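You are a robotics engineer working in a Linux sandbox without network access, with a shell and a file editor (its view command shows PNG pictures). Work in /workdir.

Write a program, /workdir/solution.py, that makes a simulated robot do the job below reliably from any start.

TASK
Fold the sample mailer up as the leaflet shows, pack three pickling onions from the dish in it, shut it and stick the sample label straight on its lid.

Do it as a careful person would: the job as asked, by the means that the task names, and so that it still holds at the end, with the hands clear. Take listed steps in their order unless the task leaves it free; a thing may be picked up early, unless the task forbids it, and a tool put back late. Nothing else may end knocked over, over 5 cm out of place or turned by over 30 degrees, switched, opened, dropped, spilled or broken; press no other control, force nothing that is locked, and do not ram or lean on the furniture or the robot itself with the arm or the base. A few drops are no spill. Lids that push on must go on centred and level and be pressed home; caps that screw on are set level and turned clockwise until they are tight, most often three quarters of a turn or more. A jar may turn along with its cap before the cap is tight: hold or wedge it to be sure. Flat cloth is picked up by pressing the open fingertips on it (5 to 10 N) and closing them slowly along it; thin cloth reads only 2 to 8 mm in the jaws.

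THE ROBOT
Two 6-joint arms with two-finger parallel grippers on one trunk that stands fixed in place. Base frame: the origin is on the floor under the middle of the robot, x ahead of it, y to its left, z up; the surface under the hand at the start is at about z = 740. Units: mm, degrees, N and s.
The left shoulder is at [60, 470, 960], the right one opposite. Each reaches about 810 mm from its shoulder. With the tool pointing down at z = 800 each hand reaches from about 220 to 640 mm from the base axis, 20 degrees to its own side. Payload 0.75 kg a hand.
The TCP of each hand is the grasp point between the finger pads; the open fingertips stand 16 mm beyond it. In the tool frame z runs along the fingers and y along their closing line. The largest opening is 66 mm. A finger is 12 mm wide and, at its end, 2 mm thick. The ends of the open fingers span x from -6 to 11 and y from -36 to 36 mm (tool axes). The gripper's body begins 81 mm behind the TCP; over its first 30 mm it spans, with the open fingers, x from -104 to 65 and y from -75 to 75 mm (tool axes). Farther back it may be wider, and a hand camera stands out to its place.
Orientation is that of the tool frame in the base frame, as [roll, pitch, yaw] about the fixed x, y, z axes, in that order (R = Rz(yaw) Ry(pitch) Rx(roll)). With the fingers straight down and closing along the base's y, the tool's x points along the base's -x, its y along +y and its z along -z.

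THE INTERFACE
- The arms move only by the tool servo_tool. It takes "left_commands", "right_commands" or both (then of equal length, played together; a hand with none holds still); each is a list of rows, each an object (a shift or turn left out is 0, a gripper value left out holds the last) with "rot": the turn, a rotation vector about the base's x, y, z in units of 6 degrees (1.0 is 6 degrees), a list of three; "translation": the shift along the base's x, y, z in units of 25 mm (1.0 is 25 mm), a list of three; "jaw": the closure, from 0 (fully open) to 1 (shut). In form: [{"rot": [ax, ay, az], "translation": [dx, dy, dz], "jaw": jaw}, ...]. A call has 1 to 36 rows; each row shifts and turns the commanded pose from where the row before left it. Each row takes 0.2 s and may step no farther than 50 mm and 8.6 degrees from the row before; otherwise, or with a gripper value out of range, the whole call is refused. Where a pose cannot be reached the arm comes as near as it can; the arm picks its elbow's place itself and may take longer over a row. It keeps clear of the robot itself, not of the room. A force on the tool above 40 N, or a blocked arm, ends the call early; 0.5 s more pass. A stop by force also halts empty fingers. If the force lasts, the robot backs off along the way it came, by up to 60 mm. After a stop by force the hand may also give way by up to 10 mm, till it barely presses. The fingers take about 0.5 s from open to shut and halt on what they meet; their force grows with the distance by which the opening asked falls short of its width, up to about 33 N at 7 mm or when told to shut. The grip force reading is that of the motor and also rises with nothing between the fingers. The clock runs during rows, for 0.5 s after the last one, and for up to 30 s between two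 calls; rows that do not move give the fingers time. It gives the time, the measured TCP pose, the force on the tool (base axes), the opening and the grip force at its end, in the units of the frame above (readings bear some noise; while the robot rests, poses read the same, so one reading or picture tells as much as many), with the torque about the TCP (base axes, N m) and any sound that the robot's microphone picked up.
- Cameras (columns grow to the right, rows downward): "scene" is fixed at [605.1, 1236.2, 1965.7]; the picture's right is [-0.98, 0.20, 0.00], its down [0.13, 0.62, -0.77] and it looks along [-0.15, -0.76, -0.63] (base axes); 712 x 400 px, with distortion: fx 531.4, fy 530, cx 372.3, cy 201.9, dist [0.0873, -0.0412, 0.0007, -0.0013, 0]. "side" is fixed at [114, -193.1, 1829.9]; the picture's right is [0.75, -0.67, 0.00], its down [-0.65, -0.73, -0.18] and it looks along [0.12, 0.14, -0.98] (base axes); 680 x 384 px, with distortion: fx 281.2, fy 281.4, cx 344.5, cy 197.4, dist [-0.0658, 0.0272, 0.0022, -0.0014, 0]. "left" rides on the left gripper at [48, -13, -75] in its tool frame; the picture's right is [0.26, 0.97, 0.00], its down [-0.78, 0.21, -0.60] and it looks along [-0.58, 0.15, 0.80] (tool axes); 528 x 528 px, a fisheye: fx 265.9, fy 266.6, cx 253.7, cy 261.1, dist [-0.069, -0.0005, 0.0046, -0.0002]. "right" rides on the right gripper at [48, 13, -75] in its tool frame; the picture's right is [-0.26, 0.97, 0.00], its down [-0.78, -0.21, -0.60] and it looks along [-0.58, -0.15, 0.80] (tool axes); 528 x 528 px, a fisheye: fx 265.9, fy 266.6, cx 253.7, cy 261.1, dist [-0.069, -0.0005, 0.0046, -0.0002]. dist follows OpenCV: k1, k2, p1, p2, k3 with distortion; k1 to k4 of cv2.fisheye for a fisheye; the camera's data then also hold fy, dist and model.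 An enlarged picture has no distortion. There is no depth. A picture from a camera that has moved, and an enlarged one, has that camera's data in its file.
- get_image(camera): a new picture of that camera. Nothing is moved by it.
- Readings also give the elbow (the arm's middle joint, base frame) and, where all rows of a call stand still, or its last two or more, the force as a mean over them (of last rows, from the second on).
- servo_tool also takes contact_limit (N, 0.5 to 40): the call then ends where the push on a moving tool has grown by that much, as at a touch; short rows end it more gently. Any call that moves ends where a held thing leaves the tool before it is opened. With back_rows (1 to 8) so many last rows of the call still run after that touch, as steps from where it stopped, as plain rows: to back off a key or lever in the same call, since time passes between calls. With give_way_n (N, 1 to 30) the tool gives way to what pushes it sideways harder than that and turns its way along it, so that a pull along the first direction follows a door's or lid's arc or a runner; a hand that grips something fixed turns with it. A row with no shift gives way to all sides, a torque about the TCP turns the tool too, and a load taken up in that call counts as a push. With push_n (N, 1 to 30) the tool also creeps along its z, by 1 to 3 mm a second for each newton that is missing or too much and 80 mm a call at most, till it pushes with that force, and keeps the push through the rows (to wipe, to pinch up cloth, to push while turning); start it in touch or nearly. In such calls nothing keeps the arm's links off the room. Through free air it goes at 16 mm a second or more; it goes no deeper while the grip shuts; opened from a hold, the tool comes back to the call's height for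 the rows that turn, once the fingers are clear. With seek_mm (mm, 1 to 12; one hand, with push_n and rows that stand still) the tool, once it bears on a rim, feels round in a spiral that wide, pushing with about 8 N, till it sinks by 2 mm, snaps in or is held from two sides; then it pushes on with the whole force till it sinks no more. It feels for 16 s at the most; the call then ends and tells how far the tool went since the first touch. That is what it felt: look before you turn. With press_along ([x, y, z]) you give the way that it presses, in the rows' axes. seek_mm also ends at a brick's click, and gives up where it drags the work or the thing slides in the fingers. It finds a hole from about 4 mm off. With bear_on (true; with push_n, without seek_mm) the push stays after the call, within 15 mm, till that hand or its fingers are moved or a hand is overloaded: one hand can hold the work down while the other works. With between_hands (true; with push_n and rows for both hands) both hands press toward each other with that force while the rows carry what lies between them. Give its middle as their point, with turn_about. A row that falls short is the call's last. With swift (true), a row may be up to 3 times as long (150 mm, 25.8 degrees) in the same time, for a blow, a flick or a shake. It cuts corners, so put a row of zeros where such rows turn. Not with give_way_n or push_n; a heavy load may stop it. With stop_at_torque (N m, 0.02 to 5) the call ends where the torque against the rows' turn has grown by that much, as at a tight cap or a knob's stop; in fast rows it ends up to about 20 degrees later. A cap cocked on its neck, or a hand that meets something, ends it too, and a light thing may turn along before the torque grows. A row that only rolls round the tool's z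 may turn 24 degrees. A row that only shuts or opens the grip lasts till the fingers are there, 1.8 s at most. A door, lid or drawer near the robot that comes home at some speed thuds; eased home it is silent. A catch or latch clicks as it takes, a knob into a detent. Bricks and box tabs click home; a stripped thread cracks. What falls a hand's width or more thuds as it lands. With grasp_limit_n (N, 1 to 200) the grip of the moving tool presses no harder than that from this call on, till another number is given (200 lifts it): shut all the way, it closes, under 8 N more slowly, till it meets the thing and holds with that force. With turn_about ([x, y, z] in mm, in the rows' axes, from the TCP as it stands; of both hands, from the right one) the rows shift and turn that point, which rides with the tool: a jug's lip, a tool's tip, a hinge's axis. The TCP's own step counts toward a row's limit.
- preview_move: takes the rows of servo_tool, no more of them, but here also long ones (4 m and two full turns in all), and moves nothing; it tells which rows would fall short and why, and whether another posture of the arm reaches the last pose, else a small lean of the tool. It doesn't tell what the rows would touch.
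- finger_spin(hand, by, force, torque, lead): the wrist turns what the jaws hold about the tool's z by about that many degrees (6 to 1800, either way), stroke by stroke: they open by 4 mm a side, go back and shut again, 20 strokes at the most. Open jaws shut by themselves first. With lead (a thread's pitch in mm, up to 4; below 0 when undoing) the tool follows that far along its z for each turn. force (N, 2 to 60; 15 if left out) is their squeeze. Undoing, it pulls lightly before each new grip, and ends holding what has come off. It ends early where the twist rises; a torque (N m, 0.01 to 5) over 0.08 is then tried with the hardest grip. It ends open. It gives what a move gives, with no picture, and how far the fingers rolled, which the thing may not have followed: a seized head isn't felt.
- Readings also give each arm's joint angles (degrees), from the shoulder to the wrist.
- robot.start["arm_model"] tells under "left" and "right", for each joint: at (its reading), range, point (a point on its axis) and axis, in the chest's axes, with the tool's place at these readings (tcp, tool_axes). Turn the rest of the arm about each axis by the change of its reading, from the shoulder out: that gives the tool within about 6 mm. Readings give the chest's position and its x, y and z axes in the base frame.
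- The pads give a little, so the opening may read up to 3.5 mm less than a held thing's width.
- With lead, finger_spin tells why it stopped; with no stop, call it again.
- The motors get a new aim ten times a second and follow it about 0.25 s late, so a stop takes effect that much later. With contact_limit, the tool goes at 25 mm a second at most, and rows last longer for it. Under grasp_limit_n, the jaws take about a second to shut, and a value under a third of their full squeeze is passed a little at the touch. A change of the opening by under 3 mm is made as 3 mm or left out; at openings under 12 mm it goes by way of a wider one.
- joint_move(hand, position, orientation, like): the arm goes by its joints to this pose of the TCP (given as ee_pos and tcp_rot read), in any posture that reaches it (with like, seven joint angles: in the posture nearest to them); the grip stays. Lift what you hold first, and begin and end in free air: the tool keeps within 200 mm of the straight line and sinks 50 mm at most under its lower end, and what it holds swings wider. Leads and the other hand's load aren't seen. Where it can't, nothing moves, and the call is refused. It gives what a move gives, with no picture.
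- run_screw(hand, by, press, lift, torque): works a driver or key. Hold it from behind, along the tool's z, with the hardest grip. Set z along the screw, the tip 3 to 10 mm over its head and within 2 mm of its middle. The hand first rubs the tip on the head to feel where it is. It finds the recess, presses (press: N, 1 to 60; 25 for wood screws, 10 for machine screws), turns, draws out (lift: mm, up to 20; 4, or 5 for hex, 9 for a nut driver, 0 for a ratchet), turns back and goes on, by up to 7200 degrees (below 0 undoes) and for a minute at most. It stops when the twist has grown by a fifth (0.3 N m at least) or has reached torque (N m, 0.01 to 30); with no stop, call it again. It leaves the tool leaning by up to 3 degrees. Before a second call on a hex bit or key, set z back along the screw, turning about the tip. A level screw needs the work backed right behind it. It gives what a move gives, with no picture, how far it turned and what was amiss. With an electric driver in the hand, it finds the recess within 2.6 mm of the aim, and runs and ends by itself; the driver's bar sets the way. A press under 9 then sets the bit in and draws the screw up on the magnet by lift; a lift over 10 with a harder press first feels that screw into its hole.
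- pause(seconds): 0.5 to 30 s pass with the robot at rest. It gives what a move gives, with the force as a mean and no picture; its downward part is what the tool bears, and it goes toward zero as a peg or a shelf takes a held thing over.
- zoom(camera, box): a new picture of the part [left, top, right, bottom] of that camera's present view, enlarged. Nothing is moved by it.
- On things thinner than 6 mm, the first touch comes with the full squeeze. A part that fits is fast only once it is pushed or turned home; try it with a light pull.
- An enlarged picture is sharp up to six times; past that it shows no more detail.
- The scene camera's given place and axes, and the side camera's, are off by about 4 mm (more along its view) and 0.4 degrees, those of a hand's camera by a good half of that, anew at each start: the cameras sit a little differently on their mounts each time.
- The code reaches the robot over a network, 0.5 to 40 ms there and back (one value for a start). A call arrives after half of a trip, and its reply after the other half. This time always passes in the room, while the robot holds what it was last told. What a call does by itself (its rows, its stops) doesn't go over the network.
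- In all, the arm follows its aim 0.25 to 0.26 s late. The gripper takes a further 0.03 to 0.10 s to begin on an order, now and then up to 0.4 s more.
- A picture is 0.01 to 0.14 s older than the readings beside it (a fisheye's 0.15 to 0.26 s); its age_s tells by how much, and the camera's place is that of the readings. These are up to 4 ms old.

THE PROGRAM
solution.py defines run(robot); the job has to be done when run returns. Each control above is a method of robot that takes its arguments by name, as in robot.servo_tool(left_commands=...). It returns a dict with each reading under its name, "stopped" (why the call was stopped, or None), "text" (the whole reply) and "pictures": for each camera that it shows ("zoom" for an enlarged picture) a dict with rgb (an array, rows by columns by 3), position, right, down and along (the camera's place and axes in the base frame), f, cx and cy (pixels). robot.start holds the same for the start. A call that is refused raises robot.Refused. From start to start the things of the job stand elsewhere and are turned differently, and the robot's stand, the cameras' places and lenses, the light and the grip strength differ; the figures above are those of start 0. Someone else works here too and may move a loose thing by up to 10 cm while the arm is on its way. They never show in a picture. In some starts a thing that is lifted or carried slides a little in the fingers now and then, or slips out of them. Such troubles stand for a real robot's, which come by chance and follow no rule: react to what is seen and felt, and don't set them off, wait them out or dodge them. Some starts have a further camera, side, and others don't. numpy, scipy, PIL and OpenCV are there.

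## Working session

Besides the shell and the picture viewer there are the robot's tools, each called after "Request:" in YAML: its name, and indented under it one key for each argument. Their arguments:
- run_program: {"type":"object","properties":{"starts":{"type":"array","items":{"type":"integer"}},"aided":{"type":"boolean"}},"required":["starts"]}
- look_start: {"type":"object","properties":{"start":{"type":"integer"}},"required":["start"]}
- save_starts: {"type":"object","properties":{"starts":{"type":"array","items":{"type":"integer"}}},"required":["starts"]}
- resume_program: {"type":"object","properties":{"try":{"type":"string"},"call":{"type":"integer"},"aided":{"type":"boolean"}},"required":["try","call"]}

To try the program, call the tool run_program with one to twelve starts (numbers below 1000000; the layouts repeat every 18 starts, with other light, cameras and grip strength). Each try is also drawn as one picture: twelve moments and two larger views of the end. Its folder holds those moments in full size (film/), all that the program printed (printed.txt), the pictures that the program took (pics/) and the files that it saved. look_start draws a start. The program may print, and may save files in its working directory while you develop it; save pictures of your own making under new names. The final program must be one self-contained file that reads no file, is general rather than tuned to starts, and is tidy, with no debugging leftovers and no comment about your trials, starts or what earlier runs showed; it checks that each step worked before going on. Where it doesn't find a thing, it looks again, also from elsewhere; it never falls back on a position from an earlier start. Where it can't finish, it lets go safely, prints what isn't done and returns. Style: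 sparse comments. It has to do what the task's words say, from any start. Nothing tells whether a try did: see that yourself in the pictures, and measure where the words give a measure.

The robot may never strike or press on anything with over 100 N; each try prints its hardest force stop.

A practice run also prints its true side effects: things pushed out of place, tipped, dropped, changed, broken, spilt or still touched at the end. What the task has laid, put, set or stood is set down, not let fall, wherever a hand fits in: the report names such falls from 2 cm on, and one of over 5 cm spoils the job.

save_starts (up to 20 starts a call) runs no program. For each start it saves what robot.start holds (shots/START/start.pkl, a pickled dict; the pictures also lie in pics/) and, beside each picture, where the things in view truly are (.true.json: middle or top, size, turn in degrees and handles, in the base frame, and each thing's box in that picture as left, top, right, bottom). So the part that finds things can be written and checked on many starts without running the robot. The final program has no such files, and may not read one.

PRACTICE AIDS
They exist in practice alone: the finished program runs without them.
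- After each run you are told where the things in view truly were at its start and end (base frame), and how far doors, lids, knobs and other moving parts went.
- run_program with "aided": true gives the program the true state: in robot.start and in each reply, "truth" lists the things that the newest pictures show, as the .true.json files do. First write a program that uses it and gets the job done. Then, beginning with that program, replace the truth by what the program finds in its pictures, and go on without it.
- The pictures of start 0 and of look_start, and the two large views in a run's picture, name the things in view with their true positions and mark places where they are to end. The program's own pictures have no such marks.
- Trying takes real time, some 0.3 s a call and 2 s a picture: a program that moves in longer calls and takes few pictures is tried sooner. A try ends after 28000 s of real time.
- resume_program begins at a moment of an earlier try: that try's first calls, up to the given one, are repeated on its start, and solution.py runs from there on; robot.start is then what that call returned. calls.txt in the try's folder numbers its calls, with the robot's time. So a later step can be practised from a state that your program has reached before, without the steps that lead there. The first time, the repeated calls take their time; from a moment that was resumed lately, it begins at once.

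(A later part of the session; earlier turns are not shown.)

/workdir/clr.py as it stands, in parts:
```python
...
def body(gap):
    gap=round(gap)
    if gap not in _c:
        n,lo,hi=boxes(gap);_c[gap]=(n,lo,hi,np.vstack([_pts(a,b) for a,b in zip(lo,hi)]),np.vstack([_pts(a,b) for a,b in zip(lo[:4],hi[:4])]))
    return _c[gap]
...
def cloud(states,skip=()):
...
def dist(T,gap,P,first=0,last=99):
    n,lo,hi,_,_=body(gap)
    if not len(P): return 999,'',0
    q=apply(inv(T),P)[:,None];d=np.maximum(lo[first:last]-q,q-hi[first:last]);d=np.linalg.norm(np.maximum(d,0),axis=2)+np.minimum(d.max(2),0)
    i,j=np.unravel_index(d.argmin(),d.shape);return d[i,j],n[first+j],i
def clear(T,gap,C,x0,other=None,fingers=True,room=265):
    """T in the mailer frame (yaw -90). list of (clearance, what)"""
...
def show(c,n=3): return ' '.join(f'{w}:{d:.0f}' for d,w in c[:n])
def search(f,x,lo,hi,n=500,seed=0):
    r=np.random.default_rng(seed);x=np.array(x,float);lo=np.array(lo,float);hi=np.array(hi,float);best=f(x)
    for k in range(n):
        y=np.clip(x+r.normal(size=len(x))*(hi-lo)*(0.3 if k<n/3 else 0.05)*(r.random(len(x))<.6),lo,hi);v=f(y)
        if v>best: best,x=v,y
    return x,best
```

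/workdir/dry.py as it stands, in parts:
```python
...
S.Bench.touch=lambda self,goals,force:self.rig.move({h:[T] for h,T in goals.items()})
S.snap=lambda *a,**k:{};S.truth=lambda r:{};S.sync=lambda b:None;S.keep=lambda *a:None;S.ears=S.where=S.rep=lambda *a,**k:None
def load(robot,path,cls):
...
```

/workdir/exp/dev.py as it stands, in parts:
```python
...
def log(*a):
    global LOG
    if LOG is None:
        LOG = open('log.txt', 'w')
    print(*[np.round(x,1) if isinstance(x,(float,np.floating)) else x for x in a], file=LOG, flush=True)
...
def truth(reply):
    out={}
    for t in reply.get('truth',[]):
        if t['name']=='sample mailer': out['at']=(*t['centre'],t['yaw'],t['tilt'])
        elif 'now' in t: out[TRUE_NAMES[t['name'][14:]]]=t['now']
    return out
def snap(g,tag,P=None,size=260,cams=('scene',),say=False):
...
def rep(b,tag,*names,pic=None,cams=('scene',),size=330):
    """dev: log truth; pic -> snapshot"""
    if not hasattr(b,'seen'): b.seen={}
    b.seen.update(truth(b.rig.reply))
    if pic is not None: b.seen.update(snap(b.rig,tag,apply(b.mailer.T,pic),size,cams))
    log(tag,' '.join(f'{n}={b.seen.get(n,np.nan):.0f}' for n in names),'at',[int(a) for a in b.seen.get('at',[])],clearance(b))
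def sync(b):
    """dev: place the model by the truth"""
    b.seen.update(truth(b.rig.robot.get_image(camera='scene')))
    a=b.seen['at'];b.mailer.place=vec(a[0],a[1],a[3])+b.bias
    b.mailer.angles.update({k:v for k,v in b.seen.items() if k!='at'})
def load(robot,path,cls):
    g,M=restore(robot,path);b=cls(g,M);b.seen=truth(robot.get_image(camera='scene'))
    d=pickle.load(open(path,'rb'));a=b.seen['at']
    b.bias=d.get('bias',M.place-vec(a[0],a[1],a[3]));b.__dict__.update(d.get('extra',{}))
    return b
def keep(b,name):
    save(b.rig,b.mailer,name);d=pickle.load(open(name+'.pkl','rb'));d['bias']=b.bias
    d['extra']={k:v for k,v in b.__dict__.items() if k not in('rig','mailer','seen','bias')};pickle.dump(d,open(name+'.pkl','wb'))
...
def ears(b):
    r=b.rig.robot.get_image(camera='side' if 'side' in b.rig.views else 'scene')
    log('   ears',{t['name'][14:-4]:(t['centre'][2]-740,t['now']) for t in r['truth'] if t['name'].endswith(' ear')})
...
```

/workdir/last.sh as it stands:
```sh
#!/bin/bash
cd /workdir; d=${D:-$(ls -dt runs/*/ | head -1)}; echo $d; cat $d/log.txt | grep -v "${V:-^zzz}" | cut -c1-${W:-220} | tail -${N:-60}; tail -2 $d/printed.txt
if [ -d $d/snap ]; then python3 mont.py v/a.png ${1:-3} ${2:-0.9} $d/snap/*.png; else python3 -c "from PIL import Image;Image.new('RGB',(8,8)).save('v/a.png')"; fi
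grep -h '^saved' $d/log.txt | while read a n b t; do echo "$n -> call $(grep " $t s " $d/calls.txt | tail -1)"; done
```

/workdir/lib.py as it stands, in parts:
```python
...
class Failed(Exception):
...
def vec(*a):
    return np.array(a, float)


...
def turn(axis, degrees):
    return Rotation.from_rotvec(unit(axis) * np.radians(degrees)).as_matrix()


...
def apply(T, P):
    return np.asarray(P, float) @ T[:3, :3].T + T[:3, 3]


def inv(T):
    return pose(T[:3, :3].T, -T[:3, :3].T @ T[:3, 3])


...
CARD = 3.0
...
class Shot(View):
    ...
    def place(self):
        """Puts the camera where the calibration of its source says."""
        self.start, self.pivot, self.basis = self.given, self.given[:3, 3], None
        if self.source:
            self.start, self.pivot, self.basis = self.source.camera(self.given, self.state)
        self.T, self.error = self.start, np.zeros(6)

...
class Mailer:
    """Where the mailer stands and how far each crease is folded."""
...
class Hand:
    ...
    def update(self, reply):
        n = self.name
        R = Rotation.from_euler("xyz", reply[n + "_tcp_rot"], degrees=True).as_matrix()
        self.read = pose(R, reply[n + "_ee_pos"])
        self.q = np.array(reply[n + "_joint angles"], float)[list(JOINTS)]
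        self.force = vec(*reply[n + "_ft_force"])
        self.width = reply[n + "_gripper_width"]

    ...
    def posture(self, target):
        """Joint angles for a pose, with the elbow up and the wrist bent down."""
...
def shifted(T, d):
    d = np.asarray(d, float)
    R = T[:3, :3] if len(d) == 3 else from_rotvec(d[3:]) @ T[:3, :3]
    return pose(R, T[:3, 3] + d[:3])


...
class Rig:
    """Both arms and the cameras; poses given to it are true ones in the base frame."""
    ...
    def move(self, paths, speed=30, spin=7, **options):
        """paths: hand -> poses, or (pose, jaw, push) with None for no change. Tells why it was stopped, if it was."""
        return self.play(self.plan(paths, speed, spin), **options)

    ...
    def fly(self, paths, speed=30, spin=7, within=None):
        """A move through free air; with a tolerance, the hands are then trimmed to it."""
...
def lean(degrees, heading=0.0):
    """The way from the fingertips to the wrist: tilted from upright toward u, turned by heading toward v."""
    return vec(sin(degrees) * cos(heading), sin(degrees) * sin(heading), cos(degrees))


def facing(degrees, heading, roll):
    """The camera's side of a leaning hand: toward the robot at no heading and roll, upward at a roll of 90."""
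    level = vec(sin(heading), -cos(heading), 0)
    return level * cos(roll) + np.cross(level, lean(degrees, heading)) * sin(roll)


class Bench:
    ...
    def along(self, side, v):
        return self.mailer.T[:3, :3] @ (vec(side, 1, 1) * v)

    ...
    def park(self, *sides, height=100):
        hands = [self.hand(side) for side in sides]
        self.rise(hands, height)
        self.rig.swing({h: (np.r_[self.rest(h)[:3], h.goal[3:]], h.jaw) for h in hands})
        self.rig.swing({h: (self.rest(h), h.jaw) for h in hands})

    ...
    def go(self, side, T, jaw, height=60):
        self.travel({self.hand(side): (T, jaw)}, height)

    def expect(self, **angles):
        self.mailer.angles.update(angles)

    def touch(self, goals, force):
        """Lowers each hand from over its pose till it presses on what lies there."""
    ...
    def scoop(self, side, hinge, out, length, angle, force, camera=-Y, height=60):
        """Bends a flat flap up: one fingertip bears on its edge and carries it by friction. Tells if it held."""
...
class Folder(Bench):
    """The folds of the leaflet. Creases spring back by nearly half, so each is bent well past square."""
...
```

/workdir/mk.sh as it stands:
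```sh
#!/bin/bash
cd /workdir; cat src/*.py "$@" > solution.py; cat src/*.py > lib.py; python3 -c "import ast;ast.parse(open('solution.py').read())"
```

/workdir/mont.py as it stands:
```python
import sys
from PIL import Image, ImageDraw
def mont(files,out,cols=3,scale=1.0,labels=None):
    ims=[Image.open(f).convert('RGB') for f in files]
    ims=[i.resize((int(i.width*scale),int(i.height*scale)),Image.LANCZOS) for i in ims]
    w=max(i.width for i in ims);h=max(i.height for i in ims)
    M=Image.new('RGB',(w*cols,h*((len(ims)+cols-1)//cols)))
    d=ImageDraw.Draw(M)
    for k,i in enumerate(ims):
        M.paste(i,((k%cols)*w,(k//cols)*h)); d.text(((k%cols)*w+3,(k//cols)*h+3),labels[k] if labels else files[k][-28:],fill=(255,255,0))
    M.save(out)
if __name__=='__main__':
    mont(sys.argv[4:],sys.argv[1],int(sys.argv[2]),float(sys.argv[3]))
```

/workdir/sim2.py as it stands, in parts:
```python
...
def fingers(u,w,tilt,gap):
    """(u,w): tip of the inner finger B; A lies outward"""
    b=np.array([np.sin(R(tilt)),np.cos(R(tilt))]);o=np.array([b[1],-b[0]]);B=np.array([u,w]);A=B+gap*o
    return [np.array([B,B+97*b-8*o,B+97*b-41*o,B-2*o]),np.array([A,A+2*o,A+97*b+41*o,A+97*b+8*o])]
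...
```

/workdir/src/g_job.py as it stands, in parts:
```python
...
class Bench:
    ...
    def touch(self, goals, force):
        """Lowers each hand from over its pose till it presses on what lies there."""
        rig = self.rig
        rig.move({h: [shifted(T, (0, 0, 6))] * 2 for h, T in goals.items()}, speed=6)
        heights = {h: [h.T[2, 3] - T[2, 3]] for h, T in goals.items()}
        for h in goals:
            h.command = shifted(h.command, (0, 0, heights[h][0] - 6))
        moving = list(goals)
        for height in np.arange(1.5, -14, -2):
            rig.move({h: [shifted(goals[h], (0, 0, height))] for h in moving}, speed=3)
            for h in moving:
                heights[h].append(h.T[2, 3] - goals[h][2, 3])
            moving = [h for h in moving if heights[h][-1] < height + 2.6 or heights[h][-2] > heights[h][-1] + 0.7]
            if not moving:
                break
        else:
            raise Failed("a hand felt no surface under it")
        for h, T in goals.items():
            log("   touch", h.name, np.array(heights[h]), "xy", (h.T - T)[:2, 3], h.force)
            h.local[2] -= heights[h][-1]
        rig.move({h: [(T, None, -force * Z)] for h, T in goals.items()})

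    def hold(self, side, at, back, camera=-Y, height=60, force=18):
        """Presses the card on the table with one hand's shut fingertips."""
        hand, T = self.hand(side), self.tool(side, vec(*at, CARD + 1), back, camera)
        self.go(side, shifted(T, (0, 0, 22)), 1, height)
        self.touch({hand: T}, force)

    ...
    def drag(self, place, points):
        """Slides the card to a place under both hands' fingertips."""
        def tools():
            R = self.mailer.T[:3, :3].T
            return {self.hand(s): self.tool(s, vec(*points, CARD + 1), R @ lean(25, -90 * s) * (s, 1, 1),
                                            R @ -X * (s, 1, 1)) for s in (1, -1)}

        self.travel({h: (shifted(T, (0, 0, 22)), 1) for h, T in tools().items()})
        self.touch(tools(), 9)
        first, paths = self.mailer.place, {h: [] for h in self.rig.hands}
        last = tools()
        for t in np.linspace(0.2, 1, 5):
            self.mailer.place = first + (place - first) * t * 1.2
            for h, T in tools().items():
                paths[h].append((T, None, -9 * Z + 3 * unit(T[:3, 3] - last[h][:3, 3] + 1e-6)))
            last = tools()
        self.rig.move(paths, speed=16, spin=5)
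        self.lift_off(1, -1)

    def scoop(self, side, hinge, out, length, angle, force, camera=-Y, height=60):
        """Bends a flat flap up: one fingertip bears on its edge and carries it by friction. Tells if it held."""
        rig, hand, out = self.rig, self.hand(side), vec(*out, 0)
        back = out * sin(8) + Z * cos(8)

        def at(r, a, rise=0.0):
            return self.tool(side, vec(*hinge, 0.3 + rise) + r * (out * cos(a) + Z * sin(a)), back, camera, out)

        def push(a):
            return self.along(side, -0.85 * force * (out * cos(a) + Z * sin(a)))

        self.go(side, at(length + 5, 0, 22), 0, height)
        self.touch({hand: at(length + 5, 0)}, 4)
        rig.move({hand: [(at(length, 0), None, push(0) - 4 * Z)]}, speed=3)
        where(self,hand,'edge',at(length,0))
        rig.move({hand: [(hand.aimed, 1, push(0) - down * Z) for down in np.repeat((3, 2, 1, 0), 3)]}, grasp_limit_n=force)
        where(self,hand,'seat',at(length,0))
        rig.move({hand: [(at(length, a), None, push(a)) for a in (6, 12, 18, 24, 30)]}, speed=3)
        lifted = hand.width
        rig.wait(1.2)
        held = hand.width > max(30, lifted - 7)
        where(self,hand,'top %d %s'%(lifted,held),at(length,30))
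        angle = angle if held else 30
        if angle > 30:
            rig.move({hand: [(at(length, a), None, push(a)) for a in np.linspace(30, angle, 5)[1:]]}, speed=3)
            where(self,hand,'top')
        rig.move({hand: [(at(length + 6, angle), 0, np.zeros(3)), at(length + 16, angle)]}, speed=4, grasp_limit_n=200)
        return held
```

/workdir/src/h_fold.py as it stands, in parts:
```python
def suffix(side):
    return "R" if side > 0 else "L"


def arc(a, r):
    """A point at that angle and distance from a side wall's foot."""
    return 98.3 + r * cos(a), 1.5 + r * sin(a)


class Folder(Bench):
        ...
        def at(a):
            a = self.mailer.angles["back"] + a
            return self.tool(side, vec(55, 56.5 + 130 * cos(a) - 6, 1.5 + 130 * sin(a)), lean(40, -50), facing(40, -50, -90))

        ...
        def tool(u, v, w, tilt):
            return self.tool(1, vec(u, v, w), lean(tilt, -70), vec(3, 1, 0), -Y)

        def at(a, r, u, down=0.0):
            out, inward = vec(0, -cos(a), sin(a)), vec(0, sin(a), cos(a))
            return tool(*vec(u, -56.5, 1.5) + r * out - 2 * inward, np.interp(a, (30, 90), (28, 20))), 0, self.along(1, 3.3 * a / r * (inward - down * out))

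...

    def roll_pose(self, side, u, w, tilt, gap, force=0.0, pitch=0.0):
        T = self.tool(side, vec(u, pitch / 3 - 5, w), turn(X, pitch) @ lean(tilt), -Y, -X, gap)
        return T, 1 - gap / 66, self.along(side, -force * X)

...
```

View /workdir/start0/pics/000_scene.png

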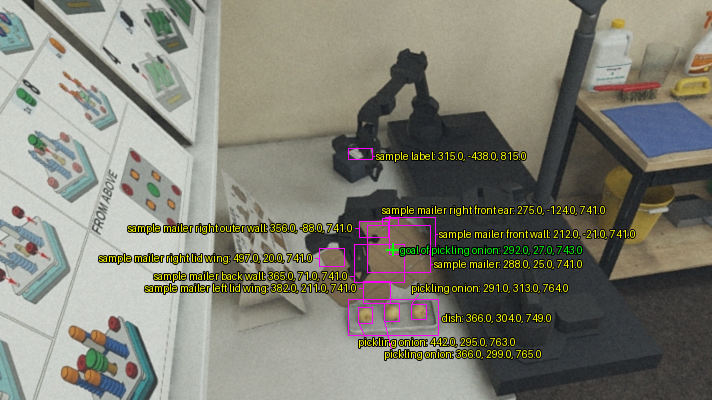

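```bash
cd /workdir; python3 - <<'E'
s=open('src/h_fold.py').read()
i=s.index('    def roll_pose(')
s=s[:i]+'''    def roll_pose(self, side, u, w, tilt, gap, pitch=0.0, inward=0.0, down=0.0):
        """The tip of the finger that is nearer the mailer's middle; the jaws lie across a side wall."""
        T = self.tool(side, vec(u, pitch / 3 - 5, w), turn(X, pitch) @ lean(tilt), -Y, -X, gap)
        return T, 1 - gap / 66, self.along(side, -vec(inward, 0, down))

    def loosen(self, side):
        """Bends a side strip off the table and sweeps it upright once."""
        rig, hand, s = self.rig, self.hand(side), suffix(side)
        for v in (0, -5, 5, 0):
            self.scoop(side, (166.6, v), (1, 0), 67.7, 66, 4.5, height=75)
            sync(self)
            rep(self, 'rest', 'outer' + s, 'top' + s, 'inner' + s)
            if self.mailer.angles["inner" + s] + self.mailer.angles["top" + s] > 22:
                break
        else:
            raise Failed("a side wall won't come off the table")

        def ramp(u, w, tilt, force=0):
            return self.tool(side, vec(u, 0, w), lean(tilt), -Y, X), 0, self.along(side, -force * X)

        rig.fly({hand: [ramp(238, 55, 12), ramp(232, 14, 16)]})
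        rig.move({hand: [ramp(207, 14, 28, 1)] + [ramp(*arc(a, 104), 28, 1) for a in range(15, 91, 15)]}, speed=7)
        rep(self, 'swept', 'outer' + s, 'top' + s, 'inner' + s)
        rig.move({hand: [ramp(*p) for p in ((*arc(70, 106), 25), (170, 95, 20), (200, 140, 15), (235, 140, 15))]}, speed=14)
        rep(self, 'rest', 'outer' + s, 'top' + s, 'inner' + s)

    def roll(self, side):
        """Rolls a loosened strip over the ears and squeezes it till its tabs are in their slots."""
        rig, hand, s = self.rig, self.hand(side), suffix(side)
        N = ('outer' + s, 'top' + s, 'inner' + s, 'front', 'back')

        def path(*points):
            return {hand: [self.roll_pose(side, *p) for p in points]}

        rig.fly(path((225, 130, 25, 30), (215, 62, 38, 30), (195, 52, 38, 30), (*arc(28, 88), 38, 30)), within=1.5)
        rep(self, 'out', *N)
        rig.move(path((*arc(40, 74), 38, 30, 0, 1), (*arc(60, 74), 38, 45, 0, 1), (*arc(80, 74), 33, 58, 0, 2),
                      (97, 75, 30, 58, 0, 3)), speed=4, spin=4)
        rep(self, 'up', *N)
        # Pressing close to the inner crease makes the top crease give instead.
        for p in ((93, 74, 30, 58, 0, 3, 2), (90, 71, 30, 58, 0, 3, 4), (88, 67, 28, 58, 5, 2, 5),
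                  (87, 63, 25, 58, 10, 1, 5), (86, 58, 20, 58, 16, 0, 4)):
            rig.move(path(p, p), speed=3, spin=4)
            rep(self, 'break', *N)
        rig.move(path((76, 50, 10, 50, 22), (60, 34, 0, 50, 26), (54, 16, 0, 50, 26)), speed=4, spin=4)
        rep(self, 'wide', *N, pic=(side * 70, 0, 40), size=200)
        for gap in (38, 28, 20, 13, 4):
            rig.move(path(*[(min(91, 100 - gap), 16, 0, gap, 26)] * 3), speed=4, grasp_limit_n=25)
            rep(self, 'pinch %.0f' % hand.width, *N)
        rig.move(path(*[(80, 16, 0, 32, 26)] * 4, (80, 95, 0, 32, 26)), speed=8, grasp_limit_n=200)
        self.expect(**{"outer" + s: 90, "top" + s: 90, "inner" + s: 90})

    def ear_pose(self, side, u, w, gap, force=0.0):
        T = self.tool(side, vec(u, 5, w), lean(72, -5), facing(72, -5, -90))
        return T, 1 - gap / 66, self.along(side, vec(-0.2, 0, -1) * force)

    def square(self, side):
        """Draws the front and back walls upright by pressing on one side's ears and closing the fingers."""
        rig, hand = self.rig, self.hand(side)
        for gap in (22, 32):
            rig.fly({hand: [self.ear_pose(side, 64, 86, 66)]}, within=1.5)
            self.touch({hand: self.ear_pose(side, 64, 71, 66)[0]}, 14)
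            rig.move({hand: [self.ear_pose(side, *p, 16) for p in ((60, 71, 66), (58, 69, 46), (58, 67.5, gap))]}, speed=3)
            ears(self)
            if gap < 30:
                rig.move({hand: [self.ear_pose(side, 60, 82, gap)]}, speed=5)
        rig.move({hand: [self.ear_pose(side, 58, 67.5, 40, 10)] * 3}, speed=3)

    def seat(self, side):
        """Presses on a rolled wall so that its tabs click home."""
        hand, T = self.hand(side), self.tool(side, vec(80, 0, 68), lean(72, -5), facing(72, -5, -90))
        self.go(side, shifted(T, (0, 0, 22)), 1 - 30 / 66, 120)
        self.touch({hand: T}, 8)
        self.rig.move({hand: [(T, None, -16 * Z)] * 2})
        self.rig.move({hand: [(shifted(T, (0, 0, 25)), None, np.zeros(3))]}, speed=8)

    def carry(self, side, place):
        """Takes the mailer by a finished side wall and slides it to a place."""
        rig, hand = self.rig, self.hand(side)
        self.go(side, *self.roll_pose(side, 74, 90, 0, 40, 26)[:2], 110)
        rig.fly({hand: [self.roll_pose(side, 74, 30, 0, 40, 26)]}, within=1.5)
        rig.move({hand: [self.roll_pose(side, 92, 30, 0, 4, 26)] * 5}, grasp_limit_n=15)
        self.mailer.place = np.array(place, float)
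        rig.fly({hand: [self.roll_pose(side, 92, 30, 0, 4, 26)]}, speed=15, within=1.5)
        rig.move({hand: [self.roll_pose(side, 74, 30, 0, 40, 26)] * 3}, grasp_limit_n=200)

    def straddle(self, side):
        """Holds the base down with one finger, the open jaws astride a finished side wall."""
        hand, T = self.hand(side), self.roll_pose(side, 50, CARD + 1, 22, 66, 16)[0]
        self.rig.fly({hand: [(shifted(T, (0, 0, 22)), 0)]}, within=1.5)
        self.touch({hand: T}, 16)
'''
open('src/h_fold.py','w').write(s)
E
cat > exp/e23.py <<'E'

def run(robot):
    b=load(robot,'/workdir/runs/082_start7/s11.pkl',Folder);g=b.rig;L,R=g.hands;sync(b)
    b.park(1);b.seat(-1);sync(b);rep(b,'seat','topL','innerL','front','back')
    b.carry(-1,vec(405,55,-90));log(b.mailer.place);sync(b);log(b.mailer.place)
    b.straddle(-1);rep(b,'straddle','topL',pic=(0,0,40));keep(b,'s12')
    b.loosen(1);keep(b,'s13')
    b.roll(1);keep(b,'s14')
    b.seat(1);sync(b);rep(b,'seat','topR','innerR','front','back',pic=(0,0,40))
    g.fly({L:[b.roll_pose(-1,50,25,22,66,16),b.roll_pose(-1,62,95,10,66,16)]});b.park(1,-1);sync(b);keep(b,'s15')
E
./mk.sh exp/dev.py exp/e23.py; ANG="dict(back=84,front=84,outerL=90,topL=90,innerL=90)" LIM=6 python3 dry.py | grep '!\|FAIL'
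```

```text
  ! seat 1016 l:fing-innerL -3
  ! carry 1025 l:fing-outerL -2
  ! carry 1027 l:fing-innerL 1
  ! straddle 1033 l:lump-wingL -0, left step 33 q6 15
  ! straddle 1034 left step 9 q6 13
  ! loosen>scoop 953 r:feeder 3
  ! loosen>scoop 953 r:feeder 3
  ! loosen>scoop 953 r:feeder 3
  ! loosen>scoop 953 r:feeder 3
FAIL Failed("a side wall won't come off the table")
```

```bash
cd /workdir; sed -i 's/self.roll_pose(side, 50, CARD + 1, 22, 66, 16)/self.roll_pose(side, 55, CARD + 1, 8, 66, 26)/' src/h_fold.py
sed -i 's/b.roll_pose(-1,50,25,22,66,16),b.roll_pose(-1,62,95,10,66,16)/b.roll_pose(-1,55,25,8,66,26),b.roll_pose(-1,62,95,0,66,26)/' exp/e23.py
sed -i 's/^S.snap=lambda/S.log=lambda *a:None;S.snap=lambda/; s/S.sync=lambda b:None/S.sync=lambda b:b.mailer.angles.update(eval(os.environ.get("SYNC","{}")))/' dry.py
./mk.sh exp/dev.py exp/e23.py; SYNC="dict(innerR=30)" ANG="dict(back=84,front=84,outerL=90,topL=90,innerL=90)" LIM=6 python3 dry.py | grep '!\|FAIL' | grep -v 'fing-\(inn\|out\|top\)'; python3 -c "
import json
for t in json.load(open('shots/7/pics/000_scene.true.json')) if __import__('os').path.exists('shots/7/pics/000_scene.true.json') else []:
    if 'mailer ' not in t['name']: print(t)
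"; ls shots/7 shots/7/pics
```

```text
  ! straddle 1034 l:cam-front 5, l:fing-front 3
  ! loosen>scoop 953 r:feeder 3
  ! roll 988 r:fing-frontearR -6
shots/7:
pics
start.pkl

shots/7/pics:
000_left.json
000_left.png
000_left.true.json
000_right.json
000_right.png
000_right.true.json
000_scene.json
000_scene.png
000_scene.true.json
000_side.json
000_side.png
000_side.true.jsonTraceback (most recent call last):
  File "<string>", line 4, in <module>
    if 'mailer ' not in t['name']: print(t)
                        ~^^^^^^^^
TypeError: string indices must be integers, not 'str'
```

Request:
resume_program:
  try: "082_start7"
  call: 356
  aided: true

```text
start 7: the program ran to its end; ended at 681 s after 114 calls; force stops 0; side effects: none; picture: runs/083_start7/film.png
truly, at the start (base frame, mm): sample mailer middle [338.0, -23.0, 741.0], turned -60.0 degrees; pickling onion middle [272.0, 278.0, 764.0], turned -90.0 degrees; sample mailer inside top [341.0, -21.0, 743.0], turned -60.0 degrees; pickling onion middle [348.0, 272.0, 765.0], turned -90.0 degrees; pickling onion middle [424.0, 277.0, 763.0], turned -90.0 degrees; sample label middle [338.0, -425.0, 815.0], turned -69.0 degrees; sample mailer front wall middle [261.0, -67.0, 741.0], turned to 0.0 degrees (shut 90.0, open 0.0); sample mailer right outer wall middle [403.0, -136.0, 741.0], turned to -0.0 degrees (shut 90.0, open 0.0); sample mailer right front ear middle [322.0, -170.0, 741.0], turned to -0.0 degrees (shut 90.0, open 0.0); dish middle [348.0, 277.0, 749.0], turned -90.0 degrees; sample mailer right wall top middle [421.0, -167.0, 741.0], turned to 0.0 degrees (shut 90.0, open 0.0); sample mailer left back ear middle [353.0, 125.0, 741.0], turned to 0.0 degrees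 (shut 90.0, open 0.0); sample mailer left lid wing middle [435.0, 162.0, 741.0], turned to 0.0 degrees (shut 90.0, open 0.0); sample mailer back wall middle [415.0, 22.0, 741.0], turned to -0.0 degrees (shut 90.0, open 0.0); sample mailer right back ear middle [473.0, -83.0, 741.0], turned to 0.0 degrees (shut 90.0, open 0.0); sample mailer right inner wall middle [439.0, -198.0, 741.0], turned to 0.0 degrees (shut 90.0, open 0.0)
truly, at the end (base frame, mm): sample mailer middle [403.0, 80.0, 741.0], turned -90.0 degrees; pickling onion middle [272.0, 278.0, 764.0], turned -90.0 degrees; sample mailer inside top [407.0, 80.0, 743.0], turned -90.0 degrees; pickling onion middle [350.0, 256.0, 761.0], turned -105.0 degrees; pickling onion middle [424.0, 277.0, 763.0], turned -90.0 degrees; sample label middle [338.0, -425.0, 815.0], turned -69.0 degrees; sample mailer right inner wall middle [403.0, -92.0, 775.0], turned to 79.6 degrees (shut 90.0, open 0.0); sample mailer right lid wing middle [458.0, -30.0, 862.0], turned to 12.9 degrees (shut 90.0, open 0.0); dish middle [348.0, 277.0, 749.0], turned -90.0 degrees; sample mailer left lid wing middle [464.0, 191.0, 862.0], turned to -0.4 degrees (shut 90.0, open 0.0); sample mailer right wall top middle [403.0, -87.0, 742.0], turned to 6.9 degrees (shut 90.0, open 0.0); sample mailer left wall top middle [403.0, 175.0, 806.0], turned to 93.2 degrees (shut 90.0, open 0.0); sample mailer right front ear middle [368.0, -27.0, 773.0], turned to 61.6 degrees (shut 90.0, open 0.0); sample mailer right outer wall middle [403.0, -51.0, 742.0], turned to 0.2 degrees (shut 90.0, open 0.0); sample mailer right back ear middle [437.0, -25.0, 774.0], turned to 67.3 degrees (shut 90.0, open 0.0); sample mailer left outer wall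 middle [403.0, 179.0, 774.0], turned to 89.6 degrees (shut 90.0, open 0.0)
truly, parts that move: sample mailer front wall turns from 90 (shut) to 0 (open) degrees: 0 at the start, 0 to 89.7 on the way, 89.7 at the end; sample mailer right outer wall turns from 90 (shut) to 0 (open) degrees: -0 at the start, -0 to 9.4 on the way, 0.2 at the end; sample mailer right front ear turns from 90 (shut) to 0 (open) degrees: -0 at the start, -0 to 88.3 on the way, 61.6 at the end; sample mailer right wall top turns from 90 (shut) to 0 (open) degrees: 0 at the start, 0 to 18.3 on the way, 6.9 at the end; sample mailer left back ear turns from 90 (shut) to 0 (open) degrees: 0 at the start, 0 to 89.6 on the way, 89.5 at the end; sample mailer left lid wing turns from 90 (shut) to 0 (open) degrees: 0 at the start, -0.4 to 0 on the way, -0.4 at the end; sample mailer back wall turns from 90 (shut) to 0 (open) degrees: -0 at the start, -0 to 88.1 on the way, 87.8 at the end; sample mailer right back ear turns from 90 (shut) to 0 (open) degrees: 0 at the start, 0 to 77.8 on the way, 67.3 at the end
```

```bash
cd /workdir; V=touch W=130 N=70 ./last.sh 3 0.6
```

```text
runs/083_start7/
HEARD heard: click, click ['stopped', 'text', 'time', 'heard', 'truth', 'pictures']
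seat topL=95 innerL=86 front=88 back=88 at [421, -61, 742, -83, 0] 
[405.  55. -90.]
[405.  55. -90.]
straddle topL=93 at [403, 55, 742, -90, 0] l:rail-front 11
saved s12 t 566.6
    edge err [ 4.5  0.8 -0.1] w 65.9 g 1.7 [403, 55, 742, -90, 0] innerL=86 outerL=90 topL=93
    seat err [-9.8 -4.9  3. ] w 23.7 g 0.1 [404, 73, 741, -92, 0] innerL=86 outerL=90 topL=93
    top 0 False err [-5.  -5.6 -1.1] w 0.0 g 0.0 [404, 73, 741, -92, 0] innerL=86 outerL=90 topL=93
rest outerR=0 topR=0 innerR=-0 at [404, 73, 741, -92, 0] l:rail-front 10
    edge err [ 4.7  1.3 -0.6] w 65.9 g 0.9 [404, 73, 741, -92, 0] innerL=86 outerL=90 topL=93
    seat err [ 1.6  0.9 -0.5] w 46.2 g 2.9 [406, 79, 742, -91, 0] innerL=86 outerL=90 topL=93
    top 34 True err [ 8.   3.1 -3.7] w 34.4 g 2.9 [407, 79, 742, -91, 0] innerL=86 outerL=90 innerR=15 topL=93 topR=15
    top err [ 4.4  2.3 -1.2] w 11.8 g 0.7 [407, 79, 742, -91, 0] innerL=86 outerL=90 innerR=67 topL=93 topR=15
rest outerR=0 topR=6 innerR=30 at [407, 79, 741, -91, 0] l:rail-front 10
swept outerR=0 topR=6 innerR=30 at [408, 79, 741, -90, 0] l:rail-front 10
rest outerR=0 topR=6 innerR=30 at [408, 79, 741, -90, 0] l:rail-front 10
saved s13 t 620.2
out outerR=-0 topR=5 innerR=38 front=88 back=87 at [407, 79, 741, -90, 0] l:rail-front 10
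up outerR=9 topR=18 innerR=97 front=88 back=87 at [407, 79, 743, -90, 1] l:rail-front 10
break outerR=9 topR=18 innerR=102 front=88 back=87 at [406, 79, 742, -91, 0] l:rail-front 10
break outerR=7 topR=18 innerR=109 front=88 back=87 at [406, 79, 741, -91, 0] l:rail-front 10
break outerR=4 topR=18 innerR=115 front=88 back=87 at [406, 79, 742, -91, 0] l:rail-front 10
break outerR=1 topR=16 innerR=116 front=88 back=87 at [407, 79, 742, -90, 0] l:rail-front 10
break outerR=0 topR=15 innerR=118 front=88 back=87 at [408, 79, 741, -90, 0] l:rail-front 10
wide outerR=1 topR=16 innerR=154 front=88 back=87 at [408, 79, 741, -90, 0] l:rail-front 10 hands 7
pinch 38 outerR=0 topR=7 innerR=80 front=88 back=87 at [407, 79, 741, -90, 0] l:rail-front 10 hands 8
pinch 28 outerR=0 topR=7 innerR=80 front=88 back=87 at [407, 79, 741, -90, 0] l:rail-front 10 hands 11
pinch 20 outerR=0 topR=7 innerR=80 front=88 back=87 at [407, 79, 741, -90, 0] l:rail-front 10 hands 17
pinch 13 outerR=0 topR=7 innerR=80 front=88 back=87 at [407, 79, 741, -90, 0] l:rail-front 10 hands 19
pinch 4 outerR=-0 topR=7 innerR=80 front=88 back=87 at [407, 79, 741, -90, 0] l:rail-front 10 hands 20
saved s14 t 649.1
seat topR=7 innerR=80 front=90 back=88 at [405, 79, 741, -90, 0] l:rail-outerL 9 r:cam-innerR 6
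saved s15 t 681.4
s12 -> call 396 566.6 s zoom
s13 -> call 430 620.2 s servo_tool
s14 -> call 448 649.1 s servo_tool
s15 -> call 469 681.4 s servo_tool
```

View /workdir/v/a.png

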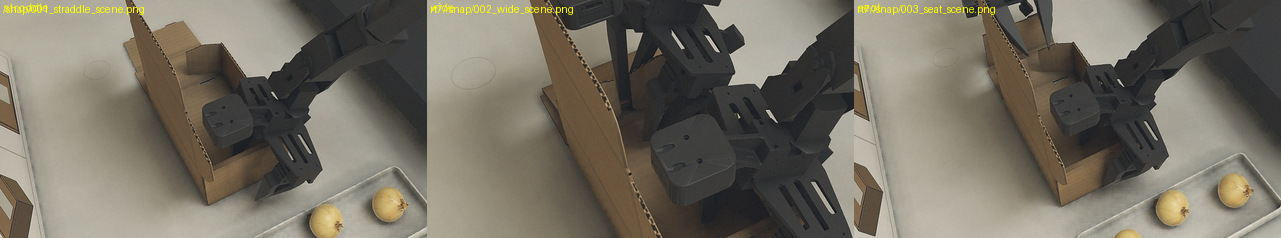

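```bash
cd /workdir; grep touch runs/083_start7/log.txt; sed -n '420,432p' runs/083_start7/calls.txt | cut -c1-150; python3 -c "
from lib import *
import pickle
for s in ('s12','s13'):
    d=pickle.load(open(f'runs/083_start7/{s}.pkl','rb'));print(d['M']['place'],d['bias'],d['src']['left']['local'],d['src']['right']['local'])
d=pickle.load(open('runs/082_start7/s11.pkl','rb'));print(d['src']['left']['local'],d['src']['right']['local'])
"; ls runs/083_start7/film
```

```text
   touch left [7.  6.1 6. ] xy [ 2.  -1.3] [-5.5  5.4  9. ]
   touch left [3.1 3.2 3.2] xy [-0.3  1.3] [-6.8  4.5 10.4]
   touch right [6.2 2.9 1.8 1.8] xy [-0.3 -2.9] [-5.8 -4.8 11.8]
   touch right [6.9 2.6 0.9 0.4] xy [ 0.8 -0.2] [-1.6 -1.9  9.1]
   touch right [ 3.7  1.8 -0.3 -2.4 -2.6 -2.7] xy [0.8 1.3] [-4.4 -4.2  6.6]
420 595.1 s servo_tool
421 596.1 s servo_tool
422 599.1 s servo_tool
423 602.6 s servo_tool
424 604.4 s pause
425 608.2 s servo_tool
426 609.8 s servo_tool
427 609.8 s get_image
428 611.3 s servo_tool
429 617.1 s servo_tool
430 620.2 s servo_tool
431 622.4 s servo_tool
432 623.3 s servo_tool
[405.  55. -90.] [2. 0. 0.] [ 0.          0.         -9.50686012  0.          0.          0.        ] [ 0.          0.         -0.01666709  0.          0.          0.        ]
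[409.  79. -91.] [2. 0. 0.] [ 0.          0.         -9.50686012  0.          0.          0.        ] [ 0.          0.         -2.16386317  0.          0.          0.        ]
[ 0.          0.         -0.21928906  0.          0.          0.        ] [ 0.          0.         -0.01666709  0.          0.          0.        ]
00_499s.png
01_508s.png
02_509s.png
03_536s.png
04_536s.png
05_561s.png
06_587s.png
07_610s.png
08_642s.png
09_671s.png
10_681s.png
11_681s.png
```

```bash
cd /workdir; cat > t.py <<'E'
from clr import *
import pickle
class FR: start=pickle.load(open('shots/7/start.pkl','rb'))
import lib;lib.heard=lambda r:None
g=Rig(FR);b=Folder(g,Mailer(405,55,-90))
C=cloud([dict(back=88,front=88,outerL=90,topL=90,innerL=90,backearL=90,frontearL=90,backearR=70,frontearR=70)])
Mi=inv(b.mailer.T)
Rp=[(Mi@b.roll_pose(1,*p)[0],p[3]) for p in ((54,16,0,50,26),(60,34,0,50,26),(86,58,20,58,16),(91,16,0,4,26))]
def mk(x):
    u,v,tilt,pitch,yaw=x
    return b.tool(-1,vec(u,v,4),turn(X,pitch)@lean(tilt),turn(Z,yaw)@-Y,-X,66)
def f(x,say=0):
    T=mk(x);c=clear(Mi@T,66,C,405)
    A=apply(Mi@T,body(66)[3])
    c+=[(min(dist(R,gp,A)[0] for R,gp in Rp)-15,'hands')]
    try: q=g.left.posture(T)
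    except Failed: return -99
    c+=[(abs(q[4])-20,'q6'),(165-abs(q[5]),'q7'),((98-x[0])/3,'lever')];c.sort()
    if say: print(x,show(c,6),q)
    return c[0][0]+.1*c[1][0]+.05*c[2][0]
for s in range(3):
    x,v=search(f,(55,0,10,18,0),(30,-30,-10,0,-40),(70,30,40,30,40),400,s);f(x,1)
E
python3 t.py
```

```text
[ 64.6  -0.5   3.2  14.  -36.6] hands:10 f5--topL:10 q6:10 lever:11 q7:65 table:68 [ 48.6  34.4 104.8 -16.6  30.1  99.6]
[ 50.1 -29.4  13.    0.  -39.2] lump-wingL:11 hands:13 q6:13 lever:16 table:73 onions:80 [ 44.4  34.2 104.9  17.3  32.9  68.9]
[ 67.8   2.6   0.8  13.3 -39.8] hands:9 f5--innerL:9 lever:10 q6:14 q7:62 table:70 [ 48.8  35.  102.8 -17.   33.9 102.7]
```

```bash
cd /workdir; python3 - <<'E'
s=open('src/g_job.py').read()
s=s.replace('''        """Lowers each hand from over its pose till it presses on what lies there."""''','''        """Lowers each hand from over its pose till it presses on what lies there. Tells how much higher that is."""''')
s=s.replace('''            h.local[2] -= heights[h][-1]
        rig.move({h: [(T, None, -force * Z)] for h, T in goals.items()})
''','''        rig.move({h: [(shifted(T, (0, 0, heights[h][-1])), None, -force * Z)] for h, T in goals.items()})
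        return [heights[h][-1] for h in goals]

    def land(self, goals, force):
        """A touch at table level, which also corrects the hands' height."""
        for hand, height in zip(goals, self.touch(goals, force)):
            hand.local[2] -= height
''')
s=s.replace("self.touch({hand: T}, force)","self.land({hand: T}, force)").replace("self.touch(tools(), 9)","self.land(tools(), 9)").replace("self.touch({hand: at(length + 5, 0)}, 4)","self.land({hand: at(length + 5, 0)}, 4)")
open('src/g_job.py','w').write(s)
s=open('src/h_fold.py').read()
s=s.replace('''            self.touch({hand: self.ear_pose(side, 64, 71, 66)[0]}, 14)
            rig.move({hand: [self.ear_pose(side, *p, 16) for p in ((60, 71, 66), (58, 69, 46), (58, 67.5, gap))]}, speed=3)''','''            w = 71 + self.touch({hand: self.ear_pose(side, 64, 71, 66)[0]}, 14)[0]
            rig.move({hand: [self.ear_pose(side, *p, 16) for p in ((60, w, 66), (58, w - 2, 46), (58, w - 3.5, gap))]}, speed=3)''')
s=s.replace("self.ear_pose(side, 58, 67.5, 40, 10)","self.ear_pose(side, 58, w - 3.5, 40, 10)")
s=s.replace("vec(80, 0, 68), lean(72","vec(80, 0, 72), lean(72")
s=s.replace("self.rig.move({hand: [(T, None, -16 * Z)] * 2})","self.rig.move({hand: [(hand.aimed, None, -16 * Z)] * 2})")
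i=s.index('    def straddle(')
s=s[:i]+'''    def astride(self, side, w):
        return self.tool(side, vec(62, 0, w), turn(X, 14) @ lean(4), turn(Z, -35) @ -Y, -X)

    def straddle(self, side):
        """Holds the base down with one finger, the open jaws astride a finished side wall."""
        hand = self.hand(side)
        self.rig.fly({hand: [(self.astride(side, 28), 0)]}, within=1.5)
        self.land({hand: self.astride(side, CARD + 1)}, 18)
'''
s=s.replace('''        rig.move({hand: [ramp(207, 14, 28, 1)] + [ramp(*arc(a, 104), 28, 1) for a in range(15, 91, 15)]}, speed=7)
        rep(self, 'swept', 'outer' + s, 'top' + s, 'inner' + s)
''','''        for T in [ramp(207, 14, 28, 1)] + [ramp(*arc(a, 100), 28, 1) for a in range(15, 91, 15)]:
            rig.move({hand: [T]}, speed=7)
            rep(self, 'swept', 'outer' + s, 'top' + s, 'inner' + s, pic=(side * 150, 0, 40), size=200)
''')
open('src/h_fold.py','w').write(s)
s=open('exp/dev.py').read()
s=s.replace("    if pic is not None: b.seen.update(snap(","    if 'side' in b.rig.views and names and getattr(b,'fresh',0): b.seen.update(truth(b.rig.robot.get_image(camera='side')))\n    if pic is not None: b.seen.update(snap(")
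s=s.replace("    b.seen.update(truth(b.rig.robot.get_image(camera='scene')))\n    a=","    for c in ('scene','side'):\n        if c in b.rig.views: b.seen.update(truth(b.rig.robot.get_image(camera=c)))\n    a=")
open('exp/dev.py','w').write(s)
E
cat > exp/e23.py <<'E'

def run(robot):
    b=load(robot,'/workdir/runs/082_start7/s11.pkl',Folder);g=b.rig;L,R=g.hands;sync(b);b.fresh=1
    b.park(1);b.seat(-1);sync(b);rep(b,'seat','topL','innerL','front','back')
    b.carry(-1,vec(405,55,-90));sync(b)
    b.straddle(-1);rep(b,'straddle','topL');keep(b,'s12')
    b.loosen(1);keep(b,'s13')
E
./mk.sh exp/dev.py exp/e23.py
```

```text
(no output)
```

Request:
resume_program:
  try: "082_start7"
  call: 356
  aided: true

```text
start 7: the program ran to its end; ended at 628 s after 103 calls; force stops 2, the hardest at 41 N; side effects: none; picture: runs/084_start7/film.png
truly, at the start (base frame, mm): sample mailer middle [338.0, -23.0, 741.0], turned -60.0 degrees; pickling onion middle [272.0, 278.0, 764.0], turned -90.0 degrees; sample mailer inside top [341.0, -21.0, 743.0], turned -60.0 degrees; pickling onion middle [348.0, 272.0, 765.0], turned -90.0 degrees; pickling onion middle [424.0, 277.0, 763.0], turned -90.0 degrees; sample label middle [338.0, -425.0, 815.0], turned -69.0 degrees; sample mailer front wall middle [261.0, -67.0, 741.0], turned to 0.0 degrees (shut 90.0, open 0.0); sample mailer right outer wall middle [403.0, -136.0, 741.0], turned to -0.0 degrees (shut 90.0, open 0.0); sample mailer right front ear middle [322.0, -170.0, 741.0], turned to -0.0 degrees (shut 90.0, open 0.0); dish middle [348.0, 277.0, 749.0], turned -90.0 degrees; sample mailer right wall top middle [421.0, -167.0, 741.0], turned to 0.0 degrees (shut 90.0, open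 0.0); sample mailer left back ear middle [353.0, 125.0, 741.0], turned to 0.0 degrees (shut 90.0, open 0.0); sample mailer left lid wing middle [435.0, 162.0, 741.0], turned to 0.0 degrees (shut 90.0, open 0.0); sample mailer back wall middle [415.0, 22.0, 741.0], turned to -0.0 degrees (shut 90.0, open 0.0); sample mailer right back ear middle [473.0, -83.0, 741.0], turned to 0.0 degrees (shut 90.0, open 0.0); sample mailer right inner wall middle [439.0, -198.0, 741.0], turned to 0.0 degrees (shut 90.0, open 0.0)
truly, at the end (base frame, mm): sample mailer middle [415.0, 77.0, 741.0], turned -86.0 degrees; pickling onion middle [272.0, 278.0, 764.0], turned -90.0 degrees; sample mailer inside top [419.0, 77.0, 743.0], turned -86.0 degrees; pickling onion middle [350.0, 256.0, 761.0], turned -105.0 degrees; pickling onion middle [424.0, 277.0, 763.0], turned -90.0 degrees; sample label middle [338.0, -425.0, 815.0], turned -69.0 degrees; sample mailer left front ear middle [376.0, 169.0, 774.0], turned to 89.5 degrees (shut 90.0, open 0.0); sample mailer left inner wall middle [409.0, 168.0, 775.0], turned to 89.2 degrees (shut 90.0, open 0.0); sample mailer left outer wall middle [408.0, 175.0, 774.0], turned to 89.6 degrees (shut 90.0, open 0.0); sample mailer left wall top middle [408.0, 172.0, 807.0], turned to 90.1 degrees (shut 90.0, open 0.0); sample mailer left back ear middle [441.0, 174.0, 774.0], turned to 89.5 degrees (shut 90.0, open 0.0); sample mailer front wall middle [358.0, 73.0, 774.0], turned to 87.8 degrees (shut 90.0, open 0.0); sample mailer back wall middle [473.0, 81.0, 774.0], turned to 87.3 degrees (shut 90.0, open 0.0); dish middle [348.0, 277.0, 749.0], turned -90.0 degrees; sample mailer right lid wing middle [481.0, -29.0, 862.0], turned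 to 12.9 degrees (shut 90.0, open 0.0); sample mailer left lid wing middle [470.0, 192.0, 861.0], turned to -0.4 degrees (shut 90.0, open 0.0)
truly, parts that move: sample mailer front wall turns from 90 (shut) to 0 (open) degrees: 0 at the start, 0 to 87.8 on the way, 87.8 at the end; sample mailer right outer wall turns from 90 (shut) to 0 (open) degrees: -0 at the start, -0 to 8.7 on the way, 8.7 at the end; sample mailer right front ear turns from 90 (shut) to 0 (open) degrees: -0 at the start, -0 to 63.7 on the way, 63.7 at the end; sample mailer right wall top turns from 90 (shut) to 0 (open) degrees: 0 at the start, 0 to 58.4 on the way, 58.4 at the end; sample mailer left back ear turns from 90 (shut) to 0 (open) degrees: 0 at the start, 0 to 89.5 on the way, 89.5 at the end; sample mailer left lid wing turns from 90 (shut) to 0 (open) degrees: 0 at the start, -0.4 to 0 on the way, -0.4 at the end; sample mailer back wall turns from 90 (shut) to 0 (open) degrees: -0 at the start, -0 to 87.7 on the way, 87.3 at the end; sample mailer right back ear turns from 90 (shut) to 0 (open) degrees: 0 at the start, 0 to 58.3 on the way, 58.3 at the end
```

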